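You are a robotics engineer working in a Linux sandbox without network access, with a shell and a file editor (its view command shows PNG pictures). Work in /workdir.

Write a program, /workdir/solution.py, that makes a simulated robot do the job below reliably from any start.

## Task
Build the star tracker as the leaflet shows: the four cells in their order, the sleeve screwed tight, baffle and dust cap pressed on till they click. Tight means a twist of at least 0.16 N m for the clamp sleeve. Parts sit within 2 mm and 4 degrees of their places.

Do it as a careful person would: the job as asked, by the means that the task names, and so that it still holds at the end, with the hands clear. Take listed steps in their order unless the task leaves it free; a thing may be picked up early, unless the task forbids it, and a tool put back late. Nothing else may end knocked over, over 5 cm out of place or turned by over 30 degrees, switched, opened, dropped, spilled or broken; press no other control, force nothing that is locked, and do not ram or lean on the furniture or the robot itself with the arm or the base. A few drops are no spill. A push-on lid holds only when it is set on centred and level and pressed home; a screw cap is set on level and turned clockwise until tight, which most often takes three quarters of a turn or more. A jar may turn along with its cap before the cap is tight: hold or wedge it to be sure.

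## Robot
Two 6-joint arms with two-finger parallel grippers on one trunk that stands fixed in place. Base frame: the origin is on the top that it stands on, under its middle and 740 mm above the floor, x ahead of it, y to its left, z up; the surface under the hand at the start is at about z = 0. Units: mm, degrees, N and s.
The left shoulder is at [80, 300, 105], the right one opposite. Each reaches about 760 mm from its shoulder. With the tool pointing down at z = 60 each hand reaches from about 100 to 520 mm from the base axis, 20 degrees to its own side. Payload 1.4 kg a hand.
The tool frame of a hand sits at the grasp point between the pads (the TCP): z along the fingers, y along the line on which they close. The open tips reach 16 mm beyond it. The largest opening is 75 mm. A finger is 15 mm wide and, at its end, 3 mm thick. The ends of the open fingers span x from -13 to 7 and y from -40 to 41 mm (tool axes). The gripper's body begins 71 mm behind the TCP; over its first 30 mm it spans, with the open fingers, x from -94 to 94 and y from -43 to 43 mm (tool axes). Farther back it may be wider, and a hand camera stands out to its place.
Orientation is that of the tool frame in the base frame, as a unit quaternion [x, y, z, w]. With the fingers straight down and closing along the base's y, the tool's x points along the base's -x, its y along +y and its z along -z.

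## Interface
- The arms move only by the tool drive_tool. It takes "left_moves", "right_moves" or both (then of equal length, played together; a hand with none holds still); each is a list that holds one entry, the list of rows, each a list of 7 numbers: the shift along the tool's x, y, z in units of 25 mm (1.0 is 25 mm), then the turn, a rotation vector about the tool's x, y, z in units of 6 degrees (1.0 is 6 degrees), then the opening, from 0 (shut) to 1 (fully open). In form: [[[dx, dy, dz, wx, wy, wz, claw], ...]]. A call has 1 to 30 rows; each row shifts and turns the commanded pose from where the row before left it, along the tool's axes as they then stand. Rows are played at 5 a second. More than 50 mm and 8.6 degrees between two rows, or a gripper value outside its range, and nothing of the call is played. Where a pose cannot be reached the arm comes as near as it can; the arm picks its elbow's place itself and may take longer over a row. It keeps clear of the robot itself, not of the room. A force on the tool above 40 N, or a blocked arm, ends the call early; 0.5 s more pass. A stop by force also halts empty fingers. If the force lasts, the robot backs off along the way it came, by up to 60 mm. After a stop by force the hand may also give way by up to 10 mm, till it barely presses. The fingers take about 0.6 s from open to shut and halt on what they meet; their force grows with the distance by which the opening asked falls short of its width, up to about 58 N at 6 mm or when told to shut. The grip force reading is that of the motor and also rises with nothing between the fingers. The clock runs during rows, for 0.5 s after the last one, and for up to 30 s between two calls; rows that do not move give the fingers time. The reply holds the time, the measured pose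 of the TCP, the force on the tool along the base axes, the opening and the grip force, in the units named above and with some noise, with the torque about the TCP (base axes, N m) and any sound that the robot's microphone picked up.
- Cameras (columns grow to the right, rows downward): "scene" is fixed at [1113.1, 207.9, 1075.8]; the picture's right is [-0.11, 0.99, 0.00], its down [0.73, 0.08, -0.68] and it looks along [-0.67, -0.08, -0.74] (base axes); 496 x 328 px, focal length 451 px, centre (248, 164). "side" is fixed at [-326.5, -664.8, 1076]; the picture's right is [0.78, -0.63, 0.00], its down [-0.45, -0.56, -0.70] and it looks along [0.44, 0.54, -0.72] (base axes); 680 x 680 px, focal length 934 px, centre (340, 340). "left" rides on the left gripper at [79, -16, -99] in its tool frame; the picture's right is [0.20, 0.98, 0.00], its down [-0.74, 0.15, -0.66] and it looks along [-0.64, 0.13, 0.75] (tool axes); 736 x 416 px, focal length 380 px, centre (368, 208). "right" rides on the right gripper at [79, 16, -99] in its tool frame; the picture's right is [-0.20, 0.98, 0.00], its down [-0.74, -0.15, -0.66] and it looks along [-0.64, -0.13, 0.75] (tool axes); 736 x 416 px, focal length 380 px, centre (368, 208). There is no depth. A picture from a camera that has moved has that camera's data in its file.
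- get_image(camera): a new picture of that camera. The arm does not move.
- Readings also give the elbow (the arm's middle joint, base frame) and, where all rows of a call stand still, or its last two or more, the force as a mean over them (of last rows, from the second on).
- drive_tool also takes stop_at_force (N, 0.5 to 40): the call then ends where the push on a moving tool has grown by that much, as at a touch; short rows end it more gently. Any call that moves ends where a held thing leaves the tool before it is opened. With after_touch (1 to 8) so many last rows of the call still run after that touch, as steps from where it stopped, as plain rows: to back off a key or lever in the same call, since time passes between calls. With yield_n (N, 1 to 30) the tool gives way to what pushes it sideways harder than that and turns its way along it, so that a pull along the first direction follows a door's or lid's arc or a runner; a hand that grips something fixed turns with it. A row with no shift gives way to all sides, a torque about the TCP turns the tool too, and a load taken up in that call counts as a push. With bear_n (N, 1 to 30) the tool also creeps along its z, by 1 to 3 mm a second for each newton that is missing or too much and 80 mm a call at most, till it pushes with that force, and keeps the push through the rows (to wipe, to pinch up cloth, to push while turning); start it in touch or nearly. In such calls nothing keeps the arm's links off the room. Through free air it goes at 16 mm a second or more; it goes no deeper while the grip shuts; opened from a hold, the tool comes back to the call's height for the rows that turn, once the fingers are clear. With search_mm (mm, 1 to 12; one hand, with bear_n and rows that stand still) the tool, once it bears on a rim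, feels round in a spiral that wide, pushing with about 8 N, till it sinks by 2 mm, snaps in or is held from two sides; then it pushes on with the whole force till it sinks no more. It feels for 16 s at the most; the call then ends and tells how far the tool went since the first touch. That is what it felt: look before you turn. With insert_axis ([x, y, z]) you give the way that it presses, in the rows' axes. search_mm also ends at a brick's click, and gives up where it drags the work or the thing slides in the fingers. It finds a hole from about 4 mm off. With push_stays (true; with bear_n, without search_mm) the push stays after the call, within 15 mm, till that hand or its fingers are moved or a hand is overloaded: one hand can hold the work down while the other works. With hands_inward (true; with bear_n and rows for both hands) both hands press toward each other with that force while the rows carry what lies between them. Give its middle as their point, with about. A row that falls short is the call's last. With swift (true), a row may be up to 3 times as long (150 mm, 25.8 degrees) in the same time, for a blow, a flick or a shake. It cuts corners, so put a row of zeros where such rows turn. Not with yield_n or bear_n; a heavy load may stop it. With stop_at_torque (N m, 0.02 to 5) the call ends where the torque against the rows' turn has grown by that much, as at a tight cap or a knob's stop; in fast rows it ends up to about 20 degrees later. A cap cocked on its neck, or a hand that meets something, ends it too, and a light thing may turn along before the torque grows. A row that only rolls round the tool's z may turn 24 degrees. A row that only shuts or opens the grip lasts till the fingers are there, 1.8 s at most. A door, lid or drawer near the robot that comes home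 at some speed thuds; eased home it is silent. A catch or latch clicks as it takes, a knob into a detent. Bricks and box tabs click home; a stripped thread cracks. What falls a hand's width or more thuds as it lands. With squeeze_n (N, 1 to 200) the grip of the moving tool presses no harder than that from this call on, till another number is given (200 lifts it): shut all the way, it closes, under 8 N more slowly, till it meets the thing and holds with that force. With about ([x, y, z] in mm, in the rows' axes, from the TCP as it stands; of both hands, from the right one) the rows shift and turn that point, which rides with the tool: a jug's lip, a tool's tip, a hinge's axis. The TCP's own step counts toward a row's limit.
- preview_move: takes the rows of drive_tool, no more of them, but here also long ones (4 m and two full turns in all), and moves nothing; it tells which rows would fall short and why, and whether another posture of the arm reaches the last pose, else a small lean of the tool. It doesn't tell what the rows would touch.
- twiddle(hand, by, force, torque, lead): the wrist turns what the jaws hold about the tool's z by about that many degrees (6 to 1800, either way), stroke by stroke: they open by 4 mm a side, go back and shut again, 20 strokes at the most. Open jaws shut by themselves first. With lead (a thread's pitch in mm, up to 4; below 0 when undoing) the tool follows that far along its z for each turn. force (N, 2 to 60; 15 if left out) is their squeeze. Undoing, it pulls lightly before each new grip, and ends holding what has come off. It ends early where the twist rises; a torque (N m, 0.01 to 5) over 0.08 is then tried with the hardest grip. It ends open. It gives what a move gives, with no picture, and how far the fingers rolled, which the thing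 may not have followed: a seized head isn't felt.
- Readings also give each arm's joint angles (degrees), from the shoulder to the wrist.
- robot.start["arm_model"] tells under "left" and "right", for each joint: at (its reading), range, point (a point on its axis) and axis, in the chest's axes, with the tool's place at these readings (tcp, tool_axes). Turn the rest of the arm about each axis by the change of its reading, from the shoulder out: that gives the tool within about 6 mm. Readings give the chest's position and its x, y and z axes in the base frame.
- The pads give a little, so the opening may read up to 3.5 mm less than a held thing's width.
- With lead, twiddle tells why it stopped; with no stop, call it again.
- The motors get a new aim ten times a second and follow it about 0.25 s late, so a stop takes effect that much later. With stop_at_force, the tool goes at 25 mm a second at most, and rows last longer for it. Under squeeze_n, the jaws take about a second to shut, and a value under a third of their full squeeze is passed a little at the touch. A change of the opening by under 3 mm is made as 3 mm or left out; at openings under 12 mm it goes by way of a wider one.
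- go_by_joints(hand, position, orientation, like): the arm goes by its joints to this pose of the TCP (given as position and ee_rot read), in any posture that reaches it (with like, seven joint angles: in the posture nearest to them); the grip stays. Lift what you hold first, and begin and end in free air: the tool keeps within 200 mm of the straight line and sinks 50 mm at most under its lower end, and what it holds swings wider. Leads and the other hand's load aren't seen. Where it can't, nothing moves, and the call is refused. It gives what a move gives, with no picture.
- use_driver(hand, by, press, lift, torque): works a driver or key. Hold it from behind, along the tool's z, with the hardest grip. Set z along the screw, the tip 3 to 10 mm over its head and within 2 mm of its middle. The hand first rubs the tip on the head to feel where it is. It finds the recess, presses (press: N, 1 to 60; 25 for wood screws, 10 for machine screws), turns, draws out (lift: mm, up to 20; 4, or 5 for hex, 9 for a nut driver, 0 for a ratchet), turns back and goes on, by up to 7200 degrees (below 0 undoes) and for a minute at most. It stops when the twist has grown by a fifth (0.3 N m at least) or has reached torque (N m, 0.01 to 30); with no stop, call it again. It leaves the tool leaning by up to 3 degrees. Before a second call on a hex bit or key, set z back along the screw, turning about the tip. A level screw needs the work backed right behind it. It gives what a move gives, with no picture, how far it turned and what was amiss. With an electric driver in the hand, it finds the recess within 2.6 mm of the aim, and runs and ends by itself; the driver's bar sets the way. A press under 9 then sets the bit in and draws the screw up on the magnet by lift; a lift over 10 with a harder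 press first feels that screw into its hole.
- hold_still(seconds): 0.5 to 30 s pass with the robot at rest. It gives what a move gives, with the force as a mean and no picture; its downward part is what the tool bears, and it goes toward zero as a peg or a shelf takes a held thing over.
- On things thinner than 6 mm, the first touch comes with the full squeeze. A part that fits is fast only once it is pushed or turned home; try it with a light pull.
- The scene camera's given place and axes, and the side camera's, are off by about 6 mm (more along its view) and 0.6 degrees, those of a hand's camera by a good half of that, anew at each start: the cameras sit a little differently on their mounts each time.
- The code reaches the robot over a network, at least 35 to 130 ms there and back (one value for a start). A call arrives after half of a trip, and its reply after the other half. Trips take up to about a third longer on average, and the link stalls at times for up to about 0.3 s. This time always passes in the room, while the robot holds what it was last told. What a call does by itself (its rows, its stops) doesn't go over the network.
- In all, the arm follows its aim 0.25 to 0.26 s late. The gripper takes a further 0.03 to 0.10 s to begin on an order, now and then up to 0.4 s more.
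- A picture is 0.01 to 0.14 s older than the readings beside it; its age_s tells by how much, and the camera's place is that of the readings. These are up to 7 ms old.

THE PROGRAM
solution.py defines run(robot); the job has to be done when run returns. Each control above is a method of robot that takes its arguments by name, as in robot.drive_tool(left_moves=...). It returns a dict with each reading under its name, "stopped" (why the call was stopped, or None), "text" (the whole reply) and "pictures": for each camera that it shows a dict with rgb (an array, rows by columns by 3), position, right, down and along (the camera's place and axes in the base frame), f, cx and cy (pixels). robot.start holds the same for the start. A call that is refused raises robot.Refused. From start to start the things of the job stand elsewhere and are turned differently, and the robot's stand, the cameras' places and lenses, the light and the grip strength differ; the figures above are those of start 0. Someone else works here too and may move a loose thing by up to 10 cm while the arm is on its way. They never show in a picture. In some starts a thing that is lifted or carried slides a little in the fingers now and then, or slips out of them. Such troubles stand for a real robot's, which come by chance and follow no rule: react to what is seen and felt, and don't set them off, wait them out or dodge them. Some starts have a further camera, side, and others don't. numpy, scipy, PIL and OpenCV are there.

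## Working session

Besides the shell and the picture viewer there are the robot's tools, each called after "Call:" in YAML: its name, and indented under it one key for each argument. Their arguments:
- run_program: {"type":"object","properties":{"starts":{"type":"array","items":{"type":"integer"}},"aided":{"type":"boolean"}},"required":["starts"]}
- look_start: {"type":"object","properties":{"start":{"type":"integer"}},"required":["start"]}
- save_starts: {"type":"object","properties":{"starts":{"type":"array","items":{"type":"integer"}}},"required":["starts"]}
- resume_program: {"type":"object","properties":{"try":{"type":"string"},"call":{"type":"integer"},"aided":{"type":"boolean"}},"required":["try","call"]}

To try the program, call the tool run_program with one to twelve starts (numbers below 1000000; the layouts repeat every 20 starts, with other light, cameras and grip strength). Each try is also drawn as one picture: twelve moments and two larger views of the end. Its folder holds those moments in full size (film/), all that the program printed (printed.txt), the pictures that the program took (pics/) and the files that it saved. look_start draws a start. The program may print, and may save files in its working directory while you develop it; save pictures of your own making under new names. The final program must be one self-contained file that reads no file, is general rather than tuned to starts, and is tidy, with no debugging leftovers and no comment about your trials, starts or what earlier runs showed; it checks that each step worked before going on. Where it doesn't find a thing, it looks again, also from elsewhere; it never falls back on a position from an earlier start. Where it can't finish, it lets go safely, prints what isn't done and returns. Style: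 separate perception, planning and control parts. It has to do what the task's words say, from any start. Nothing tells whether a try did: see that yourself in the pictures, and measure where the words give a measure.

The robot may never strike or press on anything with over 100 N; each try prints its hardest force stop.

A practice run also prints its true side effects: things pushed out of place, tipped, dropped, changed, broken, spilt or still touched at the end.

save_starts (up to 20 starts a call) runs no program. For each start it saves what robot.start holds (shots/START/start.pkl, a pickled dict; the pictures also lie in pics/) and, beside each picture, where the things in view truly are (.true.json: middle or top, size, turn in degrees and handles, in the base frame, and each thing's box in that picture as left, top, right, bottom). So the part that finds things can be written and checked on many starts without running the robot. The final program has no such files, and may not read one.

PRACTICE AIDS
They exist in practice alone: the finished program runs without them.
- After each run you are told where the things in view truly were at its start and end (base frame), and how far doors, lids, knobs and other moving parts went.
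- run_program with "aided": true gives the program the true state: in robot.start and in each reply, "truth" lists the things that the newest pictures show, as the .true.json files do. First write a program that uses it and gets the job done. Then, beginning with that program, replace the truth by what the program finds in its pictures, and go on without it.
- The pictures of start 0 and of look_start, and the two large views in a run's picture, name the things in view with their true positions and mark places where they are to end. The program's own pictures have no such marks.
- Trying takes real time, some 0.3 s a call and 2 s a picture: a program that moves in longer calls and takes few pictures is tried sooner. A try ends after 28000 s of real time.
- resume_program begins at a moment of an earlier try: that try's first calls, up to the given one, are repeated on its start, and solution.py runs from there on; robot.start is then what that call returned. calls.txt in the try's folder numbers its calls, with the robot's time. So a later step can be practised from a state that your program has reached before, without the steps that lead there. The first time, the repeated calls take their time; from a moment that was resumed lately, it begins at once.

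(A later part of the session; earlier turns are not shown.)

```bash
cd /workdir; wc -l src/*.py; cat dev/sabotage.py; cat dev/sab.sh; cat dev/build.py
```

```text
   155 src/p0_head.py
   199 src/p1_things.py
   333 src/p2_view.py
   466 src/p3_scene.py
   348 src/p4_plan.py
   181 src/p5_control.py
   380 src/p6_task.py
  2062 total
"""Practice only: the robot first puts parts into awkward poses, then the normal steps have to cope."""
import numpy as np
def arm_it(G,modes):
    B=G['Builder'];install=B.install;Trouble=G['Trouble'];turn,pose,apply,inv=G['turn'],G['pose'],G['apply'],G['inv']
    def move(b,part,spots):
        P=b.planner;old=P.free_spots;P.free_spots=lambda p,l:spots(old(p,False))
        try:
            b.find(part);P.at_seat=lambda s,p,g:(np.zeros(len(g)),None)
            try: f=P.way_to_take(part,0,True)
            finally: del P.at_seat
            if not f: raise Trouble('sabotage has no way')
            P.fetch=lambda p:f;P.free_spots=old;b.take(part)
        finally:
            P.free_spots=old;P.__dict__.pop('fetch',None)
    def new(b,part):
        rng=b.__dict__.setdefault('rng',np.random.default_rng(int(abs(b.link.robot.start['left_position'][1])*10+abs(b.link.robot.start['right_position'][2])*1000)))
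        S=b.scene;P=b.planner;mode=rng.choice(modes[part.name if part not in G['CELLS'] else 'cell']);print('SAB',part.name,mode)
        at=lambda ways:(lambda Ts:[part.resting(T[:3,3]*[1,1,0],*w) for T in Ts[:12] for w in ways])
        lying=at([(90,h) for h in range(0,360,45)])
        try:
            if mode=='drop':
                move_=P.way_to_take(part,0,False)._replace(relay=None);P.fetch=lambda p:move_
                try: b.take(part)
                finally: del P.fetch
                side=move_.side;arm=b.arms[side]
                arm.line_within_reach(arm.tool@pose(turn(1,rng.choice([-1,1])*rng.uniform(15,35))))
                arm.open();raise Trouble('dropped')
            if mode in('lying','flip'):
                if part is not G['SLEEVE']: move(b,part,lying)
                if mode=='flip': move(b,part,at([(180,0)]))
                S.handled.add(part)
                if part in S.loose:S.lose(part)
            if mode=='neighbour':
                N=G['BAFFLE'];b.find(part);T=S.place(part);c=part.centre(T)*[1,1,0];w=np.cross(T[:3,2],[0,0,1])
                move(b,N,lambda Ts:[N.resting(c+s*w*61) for s in(-1,1)])
            if mode=='leaflet':
                move(b,part,lambda Ts:[part.resting(apply(S.leaflet,np.array([-d,y,0])),90,G['bearing'](S.leaflet[:3,0])+h) for y in range(-180,181,40) for h in(-90,90) for d in(42,)])
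        except Trouble as e:
            print('SABTROUBLE',e);b.recover()
        print('SABDONE');install(b,part)
    B.install=new
cd /workdir; python3 dev/build.py
cat >> solution.py <<F
import sabotage;sabotage.arm_it(globals(),$1)
F
import sys,glob,re
final='final' in sys.argv;out=[]
for f in sorted(glob.glob('/workdir/src/p*.py')):
    ls=[l for l in open(f).read().split('\n') if not l.endswith('# build: drop') and not(final and l.endswith('# debug'))]
    out.append('\n'.join(ls).strip('\n'))
s='\n\n\n'.join(out)+'\n';s=re.sub(r'\n{4,}','\n\n\n',s)
if not final: s+='\n\nimport sys;sys.path.insert(0,"/workdir/dev")\nimport harness\nrun=harness.wrap(run,globals())\n'
open('/workdir/solution.py','w').write(s);compile(s,'s','exec');print(len(s.split('\n')),'lines')
```

```bash
cd /workdir; cat src/p6_task.py
```

```text
from p5_control import *  # build: drop


# ======================================================================================
# The task
# ======================================================================================

SQUEEZE, HARDEST = 40, 200
SWEEP = 45
SNUG, TIGHT = 0.19, 0.42


class Builder:
    """Does the steps of the leaflet, and looks after each whether it worked."""

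    def __init__(self, robot):
        self.link = Link(robot)
        chest = np.array(robot.start["chest position"]).round()
        kinematics = {side: Kinematics(robot.start["arm_model"][side], chest) for side in OTHER}
        self.calibration = Calibration(kinematics, {side: Hand(self.link.mount(side)) for side in OTHER})
        self.scene = Scene(self.calibration)
        self.arms = {side: Arm(self.link, side, self.calibration) for side in OTHER}
        self.planner = Planner(self.scene, {side: arm.blocked for side, arm in self.arms.items()})

    # ---- moving about and looking

    def go(self, side, q):
        """Takes an arm to these joint angles, round all that is in the way."""
        if np.isnan(q).any():
            raise Trouble("a pose is out of reach")
        arm = self.arms[side]
        vias = self.planner.route(side, arm.q, q, arm.gap, self.scene.held.get(side))
        arm.follow([via for via in vias for _ in range(2)] + [q])

    def park(self, side):
        q = self.planner.posture(side, PARK)
        if np.abs(self.arms[side].q - q).max() > 3:
            self.go(side, q)

    def travel(self, side, T):
        self.park(OTHER[side])
        self.go(side, self.calibration.joints(side, T))

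    def picture(self, side):
        self.calibration.drift(side)
        return self.link.call("get_image", camera=side)["pictures"][side], self.arms[side].q, self.arms[side].gap

    def observe(self, side):
        """Takes a picture and returns the things that were found in it."""
        return self.scene.take_in(Glance(self.calibration, side, *self.picture(side)))

    def tour(self, views):
        """Pictures from these postures of both arms; they also show how the cameras sit."""
        glances = []
        for side in OTHER:
            self.park(OTHER[side])
            pictures = []
            for view in views:
                with suppress(Trouble):
                    self.go(side, self.planner.posture(side, view))
                pictures.append(self.picture(side))
                self.calibration.hands[side].calibrate(pictures[-1][0], pictures[-1][2])
            glances += [Glance(self.calibration, side, *picture) for picture in pictures]
        return glances

    def survey(self):
        for side, arm in self.arms.items():
            arm.follow([self.planner.posture(side, view) for view in (DRAWN_IN, DRAWN_IN, PARK)])
        glances = []
        for views in (SURVEY, FURTHER_LOOKS):
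            glances += self.tour(views)
            self.scene.take_in_all(glances)
            if (self.scene.jig and self.scene.leaflet is not None and not self.scene.missing()
                    and min(hand.agreement for hand in self.calibration.hands.values()) > 0.8):
                break
        print("survey", [round(h.agreement, 2) for h in self.calibration.hands.values()], [p.name for p in self.scene.missing()], self.calibration.state)  # debug
        if not self.scene.jig:
            raise Trouble("the jig is not to be found")

    def look_at(self, part, most, content):
        """Looks at the part's place from one side after another until `content()`, and returns that."""
        headings = []
        while not content() and len(headings) < most:
            side, T, heading = self.planner.lookout(self.scene.whereabouts(part), headings)
            headings.append(heading)
            self.travel(side, T)
            self.observe(side)
        return content()

    def sits(self, part, proud):
        """Whether the part sits on the stack; it takes more than one look to deny that of one that is near."""
        near = self.scene.whereabouts(part) is not None and self.scene.over_stack(self.scene.whereabouts(part))
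        return near and self.look_at(part, 2, lambda: self.scene.sits(part, proud))

    def find(self, part):
        """Looks for a missing part near its last place, then all over the table."""
        def confirmed():
            return self.look_at(part, 5, lambda: not self.scene.doubtful(part)) or part in self.scene.loose

        if self.scene.whereabouts(part) is not None and confirmed():
            return
        for side in OTHER:
            for view in SURVEY + FURTHER_LOOKS:
                self.park(OTHER[side])
                self.go(side, self.planner.posture(side, view))
                if part in self.observe(side) and confirmed():
                    return
        raise Trouble(f"the {part.name} is not to be found")

    # ---- taking and setting down

    def close_in(self, side, part, G, opening=OPEN):
        """Brings the open fingers round a loose part, to the tool pose G as the pictures correct it."""
        arm, planned = self.arms[side], self.scene.place(part)

        def corrected():
            if part not in self.observe(side):
                raise Trouble(f"the {part.name} is not where it was")
            T = self.scene.loose[part].pose
            if norm(part.centre(T) - part.centre(planned)) > 25 or angle_between(T[:3, 2], planned[:3, 2]) > 25:
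                raise Trouble(f"the {part.name} has moved")
            return carry_along(G, part, planned, T)

        self.travel(side, backed(G, STAND_OFF))
        goal = corrected()
        arm.open(opening)
        arm.line(backed(goal, 28))
        goal = corrected()
        arm.trim(backed(goal, 28), (0, 0, 28), (2, 3, 2, 4), 2)
        arm.line(goal, 7)
        arm.trim(goal, (0, 0, 10), (1.2, 1.0, 1.5, 4), 3)
        return goal

    def grasp(self, side, part, squeeze):
        self.arms[side].shut(squeeze)
        if not part.fits(self.arms[side].gap):
            self.scene.lose(part)
            raise Trouble(f"the fingers missed the {part.name}")

    def take(self, part):
        """Takes a part up, or else moves it or its neighbour to a better place."""
        fetch = self.planner.fetch(part)
        if not fetch:
            self.scene.lose(part)
            raise Trouble(f"no way to take the {part.name}")
        part, side, G, opening, relay = fetch
        self.close_in(side, part, G, opening)
        tool = self.arms[side].tool
        self.grasp(side, part, SQUEEZE)
        self.scene.pick_up(side, part, tool)
        self.lift(side)
        if relay is not None:
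            self.set_down(side, relay)

    def lift(self, side):
        """Raises a held part straight up till it is clear, of the stack too if it is over it."""
        arm, (part, grip) = self.arms[side], self.scene.held[side]
        foot = (arm.tool @ grip)[:3, 3]
        rise = part.rim + HOVER - foot[2] if self.scene.over_stack(foot) else min(LIFT, 110 - foot[2])
        if rise > 2:
            arm.line_within_reach(shifted(arm.tool, UP * rise))

    def release(self, side):
        """Lets go and draws the fingers back."""
        arm = self.arms[side]
        if side in self.scene.held:
            self.scene.put_down(side, arm.q)
        arm.open()
        arm.line_within_reach(backed(arm.tool, STAND_OFF))

    def set_down(self, side, wish=None):
        arm = self.arms[side]
        self.observe(side)
        part, grip = self.scene.held[side]
        G = self.planner.set_down(side, part, grip, wish)
        self.travel(side, shifted(G, UP * LIFT))
        self.observe(side)
        G = carry_along(G, part, G @ self.scene.held[side][1], G @ grip)
        arm.line(shifted(G, UP * 4), 7)
        arm.trim(G, (0, 0, 0), (4, 1, 2, 6), 2, free=False)
        self.release(side)
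        self.link.call("hold_still", seconds=3)
        self.observe(side)

    def see_held(self, side):
        part = self.scene.held[side][0]
        seen = self.observe(side) if part.fits(self.arms[side].gap) else []
        if part not in seen:
            raise Trouble(f"the {part.name} is not seen in the hand")
        return seen

    # ---- building

    def aim(self, side, G, height):
        """The tool pose, headed like G, that has the held part upright on the stack's axis at this height."""
        part, grip = self.scene.held[side]
        return carry_along(G, part, G @ grip, self.scene.jig.pose @ pose(p=(0, 0, height)))

    def miss(self, side, height):
        """How far the held part is from there: sideways, in height, in tilt."""
        T = inv(self.scene.jig.pose) @ self.arms[side].tool @ self.scene.held[side][1]
        print("   miss", height, T[:3, 3] - [0, 0, height], round(angle_between(T[:3, 2], UP), 1), "grip", to_twist(self.scene.held[side][1]))  # debug
        return norm(T[:2, 3]), T[2, 3] - height, angle_between(T[:3, 2], UP)

    def align(self, side, G, height, tolerance):
        """Looks and corrects until the held part hangs over the stack at this height."""
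        arm = self.arms[side]
        for _ in range(7):
            in_sight = JIG in self.see_held(side)
            sideways, high, tilt = self.miss(side, height)
            if in_sight and sideways < tolerance and abs(high) < 1 + tolerance and tilt < 2:
                return
            goal, foot = self.aim(side, G, height), self.scene.held[side][1][:3, 3]
            if sideways > 5:
                arm.line(shifted(goal, UP * max(high, 8)), 6)
                continue
            if abs(high) > 5:
                arm.line(shifted(goal, UP * min(4, sideways)), 6)
            arm.trim(goal, foot, (0.6 * tolerance, 1, 1, 5), 4)
        if not in_sight:
            raise Trouble("the stack is not seen")
        if sideways > tolerance + 1:
            raise Trouble("the hand does not settle over the stack")

    def set_on(self, side):
        """Lowers the held part onto the stack and lets go of it."""
        arm = self.arms[side]
        self.see_held(side)
        part, grip = self.scene.held[side]
        G = self.planner.seat(side, part, grip)
        print("   slide", round(self.scene.slide(side), 1))  # debug
        if G is None or self.scene.slide(side) > 8:
            return self.set_down(side)
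        self.travel(side, shifted(G, UP * (part.rim - part.seat + HOVER)))
        rest = part.seat + part.proud
        for _ in range(3):
            self.align(side, G, part.rim + 3.5, 0.8)
            heights = np.linspace(part.rim - 2, rest, 2 + int((part.rim - rest) / 14))
            for height in heights if part.rim - rest > 3.5 else [rest]:
                foot = self.scene.held[side][1][:3, 3]
                arm.trim(self.aim(side, G, height), foot, (0.7, 1.2, 1.2, 5), 2, free=False)
                if part.rim - height > 10 or height == rest:
                    self.see_held(side)
                    if self.miss(side, height)[1] > 4:
                        break
            if self.miss(side, rest)[1] < 2.5:
                break
            arm.line(self.aim(side, G, part.rim + 4), 5, free=False)
        self.release(side)
        self.observe(side)

    def mount(self, part):
        """Gets a part onto the stack, unless it sits there already."""
        for _ in range(5):
            if not self.scene.holder(part):
                self.find(part)
                if self.sits(part, part.proud):
                    return
                self.find(part)
                self.take(part)
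            if side := self.scene.holder(part):
                self.set_on(side)
        if not self.sits(part, part.proud):
            raise Trouble(f"the {part.name} does not sit right")

    def screw(self, part):
        """Turns the sleeve clockwise, stroke by stroke, until the twist shows that it is tight."""
        side, grip = self.planner.on_axis(part, SWEEP)
        arm = self.arms[side]
        T = shifted(self.calibration.jig(), self.scene.place(part)[:3, 3] - self.calibration.jig()[:3, 3])
        start = self.close_in(side, part, T @ pose(turn(2, SWEEP)) @ grip)
        axis = pose(p=part.centre(self.scene.loose[part].pose))

        def turned(*angles):
            return self.calibration.joints(side, axis @ pose(turn(2, -np.array(angles))) @ inv(axis) @ start)

        twists = [SNUG]
        for _ in range(20):
            self.grasp(side, part, SQUEEZE)
            angle = 0
            while angle < 2 * SWEEP and twists[-1] < TIGHT:
                step = 10 if max(twists[-2:]) < SNUG else 2.5
                arm.follow(turned(angle + step / 2, angle + step), free=False)
                angle += step
                twists.append(arm.reading("moment")[2])
            print("stroke", _, twists[-14:])  # debug
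            if twists[-1] >= TIGHT:
                break
            arm.open()
            arm.follow(turned(*np.linspace(angle, 0, 13)[1:]))
            arm.trim(start, (0, 0, 0), (1.2, 2, 2, 5), 2)
        self.release(side)
        self.observe(side)
        if twists[-1] < TIGHT:
            raise Trouble("the sleeve does not get tight")
        if not self.sits(part, 0):
            raise Trouble("the sleeve has jammed above its seat")

    def press(self, part, clicks):
        """Takes a part that rests on the stack and presses it home, harder and harder, until it clicks."""
        side, grip = self.planner.on_axis(part, 0)
        arm = self.arms[side]
        T = shifted(self.calibration.jig(), self.scene.place(part)[:3, 3] - self.calibration.jig()[:3, 3])
        self.close_in(side, part, T @ grip)
        self.grasp(side, part, HARDEST)
        touching = arm.command
        for force in range(8, 45, 4):
            arm.push_down(touching, force)
            print("   push", force, arm.reading("ft_force"), arm.gap, self.link.clicks)  # debug
            if self.link.clicks > clicks or arm.reading("ft_force")[2] > 35:
                break
        arm.push_down(touching, 0)
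        arm.ways[:] = 0
        self.release(side)
        self.observe(side)
        if self.link.clicks == clicks:
            raise Trouble(f"the {part.name} does not click")

    def install(self, part):
        """Does one step of the leaflet, with further attempts where it goes wrong."""
        clicks = self.link.clicks
        for attempt in range(10):
            self.planner.whim = 4.0 * attempt
            try:
                print("==", part.name, attempt, self.link.readings["t"])  # debug
                if attempt:
                    self.recover()
                for side, (held, _) in list(self.scene.held.items()):
                    if held is not part or attempt % 2 == 0:
                        self.set_down(side)
                self.mount(part)
                if part is SLEEVE:
                    self.screw(part)
                elif part not in CELLS:
                    self.press(part, clicks)
                return self.scene.build_in(part)
            except Trouble as trouble:
                print("TROUBLE", trouble)  # debug
                print(f"At the {part.name}: {trouble}.")
        raise Trouble(f"the {part.name} could not be fitted")

    def recover(self):
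        """Brings both hands into the clear after a step has gone wrong."""
        for side, arm in self.arms.items():
            if side in self.scene.held and not self.scene.held[side][0].fits(arm.gap):
                self.scene.drop(side, arm.q)
            if side in self.scene.held:
                self.lift(side)
            elif self.planner.hemmed_in(side, arm.q):
                self.release(side)
            else:
                arm.open()

    def build(self):
        self.survey()
        for part in PARTS:
            self.install(part)

    def finish(self):
        """Sets down what is held and takes the hands away."""
        for _ in range(4):
            try:
                self.recover()
                for side in list(self.scene.held):
                    self.set_down(side)
                for side in OTHER:
                    self.park(side)
                return
            except Trouble as trouble:
                print(f"While clearing the hands: {trouble}.")


def run(robot):
    builder = Builder(robot)
    try:
        builder.build()
    except Trouble as trouble:
        left = ", ".join(part.name for part in PARTS if part not in builder.scene.built)
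        print(f"Stopped: {trouble}. Not fitted: {left}.")
    builder.finish()
```

```bash
cd /workdir; cat src/p3_scene.py
```

```text
from p2_view import *  # build: drop


class Calibration:
    """A Kalman filter over the arms' errors and the jig's place.

    For each arm it holds six joint offsets, a small step of the hand and one of the foot (which does not turn);
    then x, y and turn of the jig.
    """

    ARM = {"left": slice(0, 17), "right": slice(17, 34)}
    JIG = slice(34, 37)
    SCATTER = np.r_[0.7, 0.7, 0.7, 2.2, 2, 2.2, 0.8, 0.8, 0.8, 0.4, 0.4, 0.4, 7, 4, 3, 0.4, 0.4]

    def __init__(self, kinematics, hands):
        self.kinematics, self.hands = kinematics, hands
        usual = np.r_[np.zeros(16), -0.8]
        self.state = np.r_[usual, usual, 0, 0, 0]
        self.covariance = np.diag(np.r_[self.SCATTER, self.SCATTER, 40, 40, 15] ** 2)

    def offsets(self, side, q):
        """What the joints' readings lack; the arm sags the more the farther it reaches."""
        leans = np.cumsum(q[..., 1:4], -1) + [0, self.kinematics[side].fore_bend, 0]
        upper, fore, hand = np.moveaxis(np.sin(np.radians(leans)), -1, 0)
        sag = np.stack([0 * hand, 0.3 * upper + 2.2 * fore - 1.8, 0 * hand, 0.7 * hand, 0 * hand, 0 * hand], -1)
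        return self.state[self.ARM[side]][:6] + sag

    def hand_step(self, side):
        return from_twist(self.state[self.ARM[side]][6:12])

    def foot_step(self, side):
        foot = pose(p=self.kinematics[side].foot)
        return foot @ from_twist(np.r_[self.state[self.ARM[side]][12:], 0]) @ inv(foot)

    def foot(self, side):
        return apply(self.foot_step(side), self.kinematics[side].foot)

    def chain(self, side, q):
        """The true places of the arm's joints, and the tool's true pose."""
        places, T = self.kinematics[side].chain(q + self.offsets(side, q))
        step = self.foot_step(side)
        return [apply(step, place) for place in places], step @ T @ self.hand_step(side)

    def tool(self, side, q):
        return self.chain(side, q)[1]

    def joints(self, side, T):
        q = self.kinematics[side].inverse(inv(self.foot_step(side)) @ T @ inv(self.hand_step(side)))
        return q - self.offsets(side, q - self.offsets(side, q))

    def camera(self, side, q):
        return self.tool(side, q) @ self.hands[side].mount

    def jig(self):
        x, y, yaw = self.state[self.JIG]
        return pose(turn(2, yaw), (x, y, 0))

    def effect(self, side, q, point, of_jig):
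        """How errors of the state displace a thing at this point, as the hand's camera sees it."""
        tool, A = self.tool(side, q), np.zeros((6, len(self.state)))
        at_tool = np.c_[self.kinematics[side].jacobian(q), np.kron(np.eye(2), tool[:3, :3])]
        A[:, self.ARM[side]] = -np.c_[carried(point - tool[:3, 3]) @ at_tool, carried(point - self.foot(side))[:, :5]]
        A[[0, 1, 5], self.JIG] = np.eye(3) * of_jig
        return A

    def doubt(self, side, q, point, of_jig=False):
        """Covariance of that displacement."""
        A, lever = self.effect(side, q, point, of_jig), carried(point - self.camera(side, q)[:3, 3])
        return A @ self.covariance @ A.T + lever @ spread([0.55] * 3 + [0.13] * 3) @ lever.T

    def learn(self, side, q, match, of_jig=False):
        gain = self.covariance @ self.effect(side, q, match.expected[:3, 3], of_jig).T @ match.prior
        self.state += gain @ offset(match.pose, match.expected)
        self.covariance -= gain @ (inv(match.prior) - inv(match.prior + match.information / 2)) @ gain.T

    def reopen(self, side):
        """Doubts all that was learnt of this arm."""
        self.covariance[self.ARM[side], self.ARM[side]] += np.diag(self.SCATTER ** 2)

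    def drift(self, side):
        """The offsets change a little with posture and load."""
        joints = np.arange(len(self.state))[self.ARM[side]][:6]
        self.covariance[joints, joints] += 0.03 ** 2


class Sighting:
    """Where a camera saw a thing; the place follows later corrections of that camera."""

    def __init__(self, calibration, side, q, T, on_table=False):
        self.calibration, self.side, self.q, self.on_table = calibration, side, q, on_table
        self.relative = inv(calibration.camera(side, q)) @ T

    @property
    def pose(self):
        return self.calibration.camera(self.side, self.q) @ self.relative


class Glance:
    """A picture from a hand's camera, with the joints' readings of that moment."""

    def __init__(self, calibration, side, picture, q, gap):
        self.calibration, self.side, self.q = calibration, side, q
        self.view = View(picture, calibration.camera(side, q))
        hand = calibration.hands[side]
        self.view.hide([apply(self.tool, solid) for solid in hand.solids(gap)], hand.white)

    @property
    def tool(self):
        return self.calibration.tool(self.side, self.q)

    def refresh(self):
        self.view.camera = self.calibration.camera(self.side, self.q)

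    def match(self, shape, guesses, reach, own, others, of_jig=False):
        """The best fit from these guesses; `own(T)` tells how far the thing may be from a guess."""
        doubt = self.calibration.doubt(self.side, self.q, guesses[0][:3, 3], of_jig)
        reach = min(45.0, reach + 2.5 * np.sqrt(np.linalg.eigvalsh(doubt[:3, :3])[-1]))
        slid = sorted(((*self.view.slide(shape, T, reach, others), T) for T in guesses), key=lambda s: -s[1])
        starts = [(start, T) for start, score, T in slid[:4] if score > 0.25]
        starts += [(T, T) for T in guesses if len(guesses) == 1 and reach < 8]
        matches = [self.view.fit(shape, start, T, own(T) + self.calibration.doubt(self.side, self.q, T[:3, 3], of_jig),
                                 others) for start, T in starts]
        if not matches:
            return None
        best = self.view.polish(max(matches, key=lambda m: m.merit), shape, others)
        best.rests = own is on_table
        return best

    def keep(self, match, learn, of_jig=False):
        sighting = Sighting(self.calibration, self.side, self.q, match.pose, match.rests)
        if learn and match.surprise < 5:
            self.calibration.learn(self.side, self.q, match, of_jig)
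            self.refresh()
        return sighting


def fixed(T):
    """How the jig may differ from the pose T."""
    return spread([0.1] * 6)


def on_table(T):
    """The same for a part that rests on the table."""
    return spread([25, 25, 0.2, 0.2, 0.2, 0.2 if abs(T[2, 2]) > 0.9 else 12])


def on_seat(T):
    """The same for a part that rests in its seat."""
    return spread([0.7, 0.7, 2, 1.5, 1.5, 0.1])


def anyhow(T):
    """The same for a part that may lean on something."""
    return spread([20, 20, 5, 0, 0, 0]) + spread([0, 0, 0, 10, 10, 0.1], T[:3, :3])


def believable(match, in_sight=0.45, quality=0.45):
    return (match is not None and match.in_sight > in_sight and match.colour_share > 0.75
            and match.quality > quality)


def clarity(match):
    """By how many edge points a match is better than a chance one."""
    return match.points * (match.edge_share * match.colour_share - 0.48) if match else -np.inf


def likelier(plain, odd):
    """Of two matches the plain one, unless the odd one is clearly better."""
    return plain if believable(plain) and (not believable(odd) or plain.merit > odd.merit - 0.08) else odd


class Scene:
    """What is known of the table: jig, leaflet, the loose parts, those in a hand and those built in."""

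    def __init__(self, calibration):
        self.calibration = calibration
        self.jig = None
        self.leaflet = None
        self.loose = {}
        self.last_place = {}
        self.lead = dict.fromkeys(PARTS, 0)
        self.handled, self.unconfirmed = set(), set()
        self.held = {}
        self.taken_as = self.slid_to = None
        self.built = []

    def stack(self):
        shape = JIG
        for part in self.built:
            shape = shape.topped(part.shape, part.seat)
        return shape

    def place(self, part):
        """A loose part's pose; one that rests on the table is set exactly on it."""
        sighting = self.loose[part]
        return part.settled(sighting.pose) if sighting.on_table else sighting.pose

    def missing(self):
        known = [*self.loose, *self.built, *(part for part, _ in self.held.values())]
        return [part for part in PARTS if part not in known]

    def over_stack(self, point):
        return norm((point - self.calibration.jig()[:3, 3])[:2]) < 25 and point[2] > 45

    def seat(self, part):
        return self.jig.pose @ pose(p=(0, 0, part.seat + part.proud / 2))

    def sits(self, part, proud):
        """Whether a loose part was seen to sit square on the stack, at most that much above its seat."""
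        if part not in self.loose:
            return False
        T = inv(self.jig.pose) @ self.loose[part].pose
        if self.over_stack(self.loose[part].pose[:3, 3]): print("   sits", part.name, part.centre(T) - part.shape.middle - [0, 0, part.seat], round(angle_between(T[:3, 2], UP), 1))  # debug
        miss = part.centre(T) - part.shape.middle - UP * part.seat
        return norm(miss[:2]) < 3.5 and -7 < miss[2] < proud + 2.2 and angle_between(T[:3, 2], UP) < 4.5

    def whereabouts(self, part):
        return part.centre(self.loose[part].pose) if part in self.loose else self.last_place.get(part)

    def neighbours(self, part):
        """The loose parts close to this one, the nearest first."""
        gaps = {other: norm(self.whereabouts(other) - self.whereabouts(part)) for other in self.loose}
        return sorted((other for other in gaps if 0 < gaps[other] < 110), key=gaps.get)

    def lose(self, part):
        place = part.centre(self.loose.pop(part).pose)
        if part not in self.unconfirmed:
            self.last_place[part] = place

    def pick_up(self, side, part, tool):
        """The fingers centre the part and set its axis square to the line on which they close."""
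        T = inv(tool) @ self.loose.pop(part).pose
        R = upright_turn(T[:3, 2], T[:3, 2] * [1, 0, 1]) @ T[:3, :3]
        self.taken_as = self.slid_to = pose(R, part.centre(T) * [1, 0, 1] - R @ part.shape.middle)
        self.held[side] = part, self.taken_as
        self.handled.add(part)

    def holder(self, part):
        return next((side for side, (held, _) in self.held.items() if held is part), None)

    def slide(self, side):
        """How far the pads have slid over the held part since it was taken."""
        return norm(apply(inv(self.held[side][1]), Hand.PAD) - apply(inv(self.taken_as), Hand.PAD))

    def put_down(self, side, q):
        part, grip = self.held.pop(side)
        self.loose[part] = Sighting(self.calibration, side, q, self.calibration.tool(side, q) @ grip)

    def drop(self, side, q):
        part, _ = self.held.pop(side)
        self.last_place[part] = self.calibration.tool(side, q)[:3, 3] * [1, 1, 0] + 15 * UP

    def build_in(self, part):
        self.loose.pop(part, None)
        self.built.append(part)

    def around(self, glance, but=None):
        """The things near the picture that may hide others."""
        things = [(part.shape, self.place(part)) for part in self.loose if part is not but] + [(MAST, np.eye(4))]
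        if self.jig and but is not JIG:
            things.append((self.stack(), self.calibration.jig()))
        part, grip = self.held.get(glance.side, (but, None))
        if part is not but:
            things.append((part.shape, glance.tool @ grip))
        return [(shape, T) for shape, T in things if glance.view.shows(apply(T, shape.middle), shape.span)]

    def vacant(self, part, point):
        """Whether a missing part may be here; what seems to lie behind the leaflet's edge is printed on it."""
        if self.leaflet is not None:
            behind, across, _ = apply(inv(self.leaflet), point)
            if behind > 0 and abs(across) < LEAFLET_WIDTH / 2 + behind:
                return False
        taken = [(other.centre(self.place(other)), 28) for other in self.loose] + [(np.zeros(3), 70)]
        taken += [(self.calibration.foot(side), 70) for side in self.calibration.ARM]
        taken += [(self.calibration.jig()[:3, 3], 62)] * (part not in self.handled)
        return (0 < point[0] < 560 and abs(point[1]) < 600
                and all(norm((point - place)[:2]) > room for place, room in taken))

    def find_jig(self, glances):
        best = 0.5
        for glance in glances:
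            for point in glance.view.patches(GOLD, 35, 4):
                guesses = [pose(turn(2, yaw), point * [1, 1, 0]) for yaw in (-20, -10, 0, 10, 20)]
                match = glance.match(JIG, guesses, 20, lambda T: spread([30, 30, 0.1, 0.1, 0.1, 10]), [])
                if believable(match, 0.6) and match.quality * match.in_sight ** 0.5 > best:
                    best, first = match.quality * match.in_sight ** 0.5, glance
                    self.calibration.state[Calibration.JIG] = *match.pose[:2, 3], bearing(match.pose[:3, 0])
        return best > 0.5 and self.see_jig(first)

    def match_jig(self, glance, reach=0):
        T, shape = self.calibration.jig(), self.stack()
        glance.refresh()
        if any(glance.view.shows(apply(T, k * shape.middle), 20) for k in (0.5, 1, 2)):
            return glance.match(shape, [T], reach, fixed, self.around(glance, JIG), True)

    def see_jig(self, glance):
        """Corrects the calibration by the jig; a clear sight of it overrules what was learnt before."""
        match = self.match_jig(glance)
        if match and match.points > 80 and (clarity(match) < 0 or match.surprise > 4.5):
            wide = self.match_jig(glance, 18)
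            print("   jig?", match, wide)  # debug
            if clarity(wide) > 25 and wide.surprise > 4.5:
                self.calibration.reopen(glance.side)
                match = self.match_jig(glance)
        if match: print("   jig", match)  # debug
        if not believable(match, 0.0, 0.3) or match.edge_share < 0.33 + 10 / match.points or match.surprise > 6:
            return False
        self.jig = glance.keep(match, match.edge_share > 0.5, True)
        return True

    def see_loose(self, glance, part):
        """Looks for a known part where it was, and forgets it if that place is in sight and empty."""
        T, view, others = self.place(part), glance.view, self.around(glance, part)
        distance = norm(part.centre(T) - view.camera[:3, 3])
        if not view.shows(part.centre(T)) or distance > 420:
            return False
        points, _, whole = view.usable_outline(part.shape, T, others)
        if len(points) < 0.55 * len(view.outline(part.shape, T)[0]):
            return False
        if self.over_stack(T[:3, 3]):
            match = glance.match(part.shape, [self.seat(part)], 3, on_seat, others)
        else:
            match = glance.match(part.shape, [part.settled(T)], 8, on_table, others)
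        if not self.loose[part].on_table or not believable(match):
            match = likelier(match, glance.match(part.shape, [T], 8, anyhow, others))
            print("   loose", part.name, match, match and match.rests)  # debug
        if believable(match):
            match = self.right_way_round(glance, part, match, others)
            self.loose[part] = glance.keep(match, match.rests)
            if not match.edge_on():
                self.unconfirmed.discard(part)
        elif distance < 330:
            print("   lost", part.name, match)  # debug
            self.lose(part)
        return believable(match)

    def right_way_round(self, glance, part, match, others):
        """A lying part looks much the same end for end; the pictures vote until one way has a clear lead."""
        if abs(match.pose[2, 2]) > 0.3 or self.lead[part] > 0.8:
            return match
        turned = part.resting(part.centre(match.pose) * [1, 1, 0], 90, bearing(-match.pose[:3, 2]))
        rival = glance.match(part.shape, [turned], 10, on_table, others)
        self.lead[part] += match.merit - (rival.merit if rival else 0)
        print("   ends", part.name, match, rival, round(self.lead[part], 2))  # debug
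        if self.lead[part] < 0:
            match, self.lead[part] = rival, -self.lead[part]
        return match

    def doubtful(self, part):
        """Whether the part is missing, was seen but once since it fell, or lies with its ends not told apart."""
        return (part not in self.loose or part in self.unconfirmed
                or abs(self.loose[part].pose[2, 2]) < 0.3 and self.lead[part] < 0.2)

    def see_held(self, glance):
        """Finds how the part sits in the fingers, where it may have slid."""
        part, grip = self.held[glance.side]
        view, tool, others = glance.view, glance.tool, self.around(glance, part)
        from_the_side = (inv(tool @ grip) @ view.camera)[2, 3] < part.height
        shape = part.shape.shaded() if from_the_side else part.shape

        def fitted(start, expected, sigmas):
            lever = carried(tool[:3, :3] @ (expected[:3, 3] - Hand.PAD))
            covariance = lever @ spread(sigmas, tool[:3, :3]) @ lever.T
            return view.polish(view.fit(shape, start, tool @ expected, covariance, others), shape, others)

        match = fitted(tool @ grip, self.slid_to, [1.5, 0.7, 1.5, 1, 1.5, 1])
        print("   held", match)  # debug
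        if match.quality < 0.5 or match.surprise > 3.5:
            guesses = tool @ pose(turn(1, [0, -12, 12, -25, 25]), Hand.PAD) @ shifted(grip, -Hand.PAD)
            starts = [view.slide(shape, T, 14, others)[0] for T in guesses]
            slid = max((fitted(T, inv(tool) @ T, [5, 1, 5, 2, 8, 2]) for T in starts), key=lambda m: m.quality)
            print("   slid?", slid)  # debug
            if slid.quality > match.quality + 0.05:
                match, self.slid_to = slid, inv(tool) @ slid.pose
        if believable(match, 0.3):
            self.held[glance.side] = part, inv(tool) @ match.pose
        return believable(match, 0.3)

    def search(self, glance, part):
        """The best match for a part anywhere in the picture."""
        if part in self.handled:
            return self.search_fallen(glance, part)
        others, matches = self.around(glance), []
        for point in self.spots(glance, part, part.clues[:1]):
            guesses = part.restings(point, [90 if part is SLEEVE else 0], 20)
            matches.append(glance.match(part.shape, guesses, 25 if part is SLEEVE else 15, on_table, others))
        return self.clearest(part, matches, 0.2)

    def search_fallen(self, glance, part):
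        """The same for a part that has been in a hand: it may be on the stack, lie in any way or lean on something."""
        others, matches = self.around(glance), []
        if glance.view.shows(part.centre(self.seat(part))):
            seated = glance.match(part.shape, [self.seat(part)], 3, on_seat, others)
            if believable(seated) and not seated.edge_on():
                return seated
        for point in self.spots(glance, part, part.clues):
            resting = glance.match(part.shape, part.restings(point, part.tilts, 20), 25, on_table, others)
            leaning = glance.match(part.shape, part.restings(point, range(0, 181, 30), 30), 25, anyhow, others)
            matches += [match for match in [likelier(resting, leaning)] if match and not match.edge_on()]
            if self.clearest(part, matches[-1:], 0.75):
                break
        return self.clearest(part, matches, 0.5)

    def spots(self, glance, part, clues):
        """The places that the clues point to, the nearest to the part's last place first."""
        points = [point for clue in clues for point in glance.view.patches(*clue) if self.vacant(part, point)]
        return sorted(points, key=lambda point: norm(point - self.last_place.get(part, point)))

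    def clearest(self, part, matches, coverage):
        matches = [match for match in matches if believable(match) and match.surprise < 3
                   and match.coverage() > coverage and self.vacant(part, part.centre(match.pose))]
        return max(matches, key=Match.coverage, default=None)

    def find_missing(self, glances):
        for glance in glances:
            glance.refresh()
        found = []
        for part in self.missing():
            for glance in glances:
                if match := self.search(glance, part):
                    found.append((match, glance, part))
                    if match.quality > 0.68 and match.in_sight > 0.85:
                        break
        for match, glance, part in sorted(found, key=lambda f: -f[0].quality * min(1, f[0].in_sight / 0.85)):
            if part not in self.loose and self.vacant(part, part.centre(match.pose)):
                self.lead[part] = 0
                self.unconfirmed |= {part} & self.handled
                match = self.right_way_round(glance, part, match, self.around(glance))
                self.loose[part] = glance.keep(match, False)
                print("   found", part.name, to_twist(match.pose), match)  # debug

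    def find_leaflet(self, glances):
        """Tries places of the board until its print matches the pictures."""
        across, slope, colours = np.array(LEAFLET_PRINT).T
        spots = np.c_[0 * across, across, slope] @ turn(1, LEAFLET_LEAN).T
        x, y, yaw = (v.ravel() for v in np.meshgrid(np.arange(380, 680, 7), np.arange(-420, 421, 7),
                                                    np.arange(-24, 25, 4)))
        boards, score = pose(turn(2, yaw), np.c_[x, y, 0 * x]), 0
        points = np.einsum("nij,kj->nki", boards[:, :3, :3], spots) + boards[:, None, :3, 3]
        for glance in glances:
            glance.refresh()
            kinds = glance.view.at(glance.view.kinds, glance.view.project(points))
            score += np.where(kinds & colours, np.where(colours < BLACK, 1.0, 0.2), -0.5 * (kinds > 0)).sum(1)
        if score.max() > 6:
            self.leaflet = boards[score.argmax()]

    def take_in(self, glance):
        """Brings all up to date with a picture, and returns the things that it shows."""
        seen = [self.held[glance.side][0]] if glance.side in self.held and self.see_held(glance) else []
        seen += [JIG] * self.see_jig(glance)
        seen += [part for part in list(self.loose) if self.see_loose(glance, part)]
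        missing = self.missing()
        self.find_missing([glance])
        return seen + [part for part in missing if part in self.loose]

    def take_in_all(self, glances):
        if self.jig or self.find_jig(glances):
            for glance in sorted(glances, key=lambda glance: -clarity(self.match_jig(glance, 10))):
                self.see_jig(glance)
            self.find_missing(glances)
            for glance in glances:
                glance.refresh()
                for part in list(self.loose):
                    self.see_loose(glance, part)
            self.find_missing(glances)
            self.find_leaflet(glances)
```

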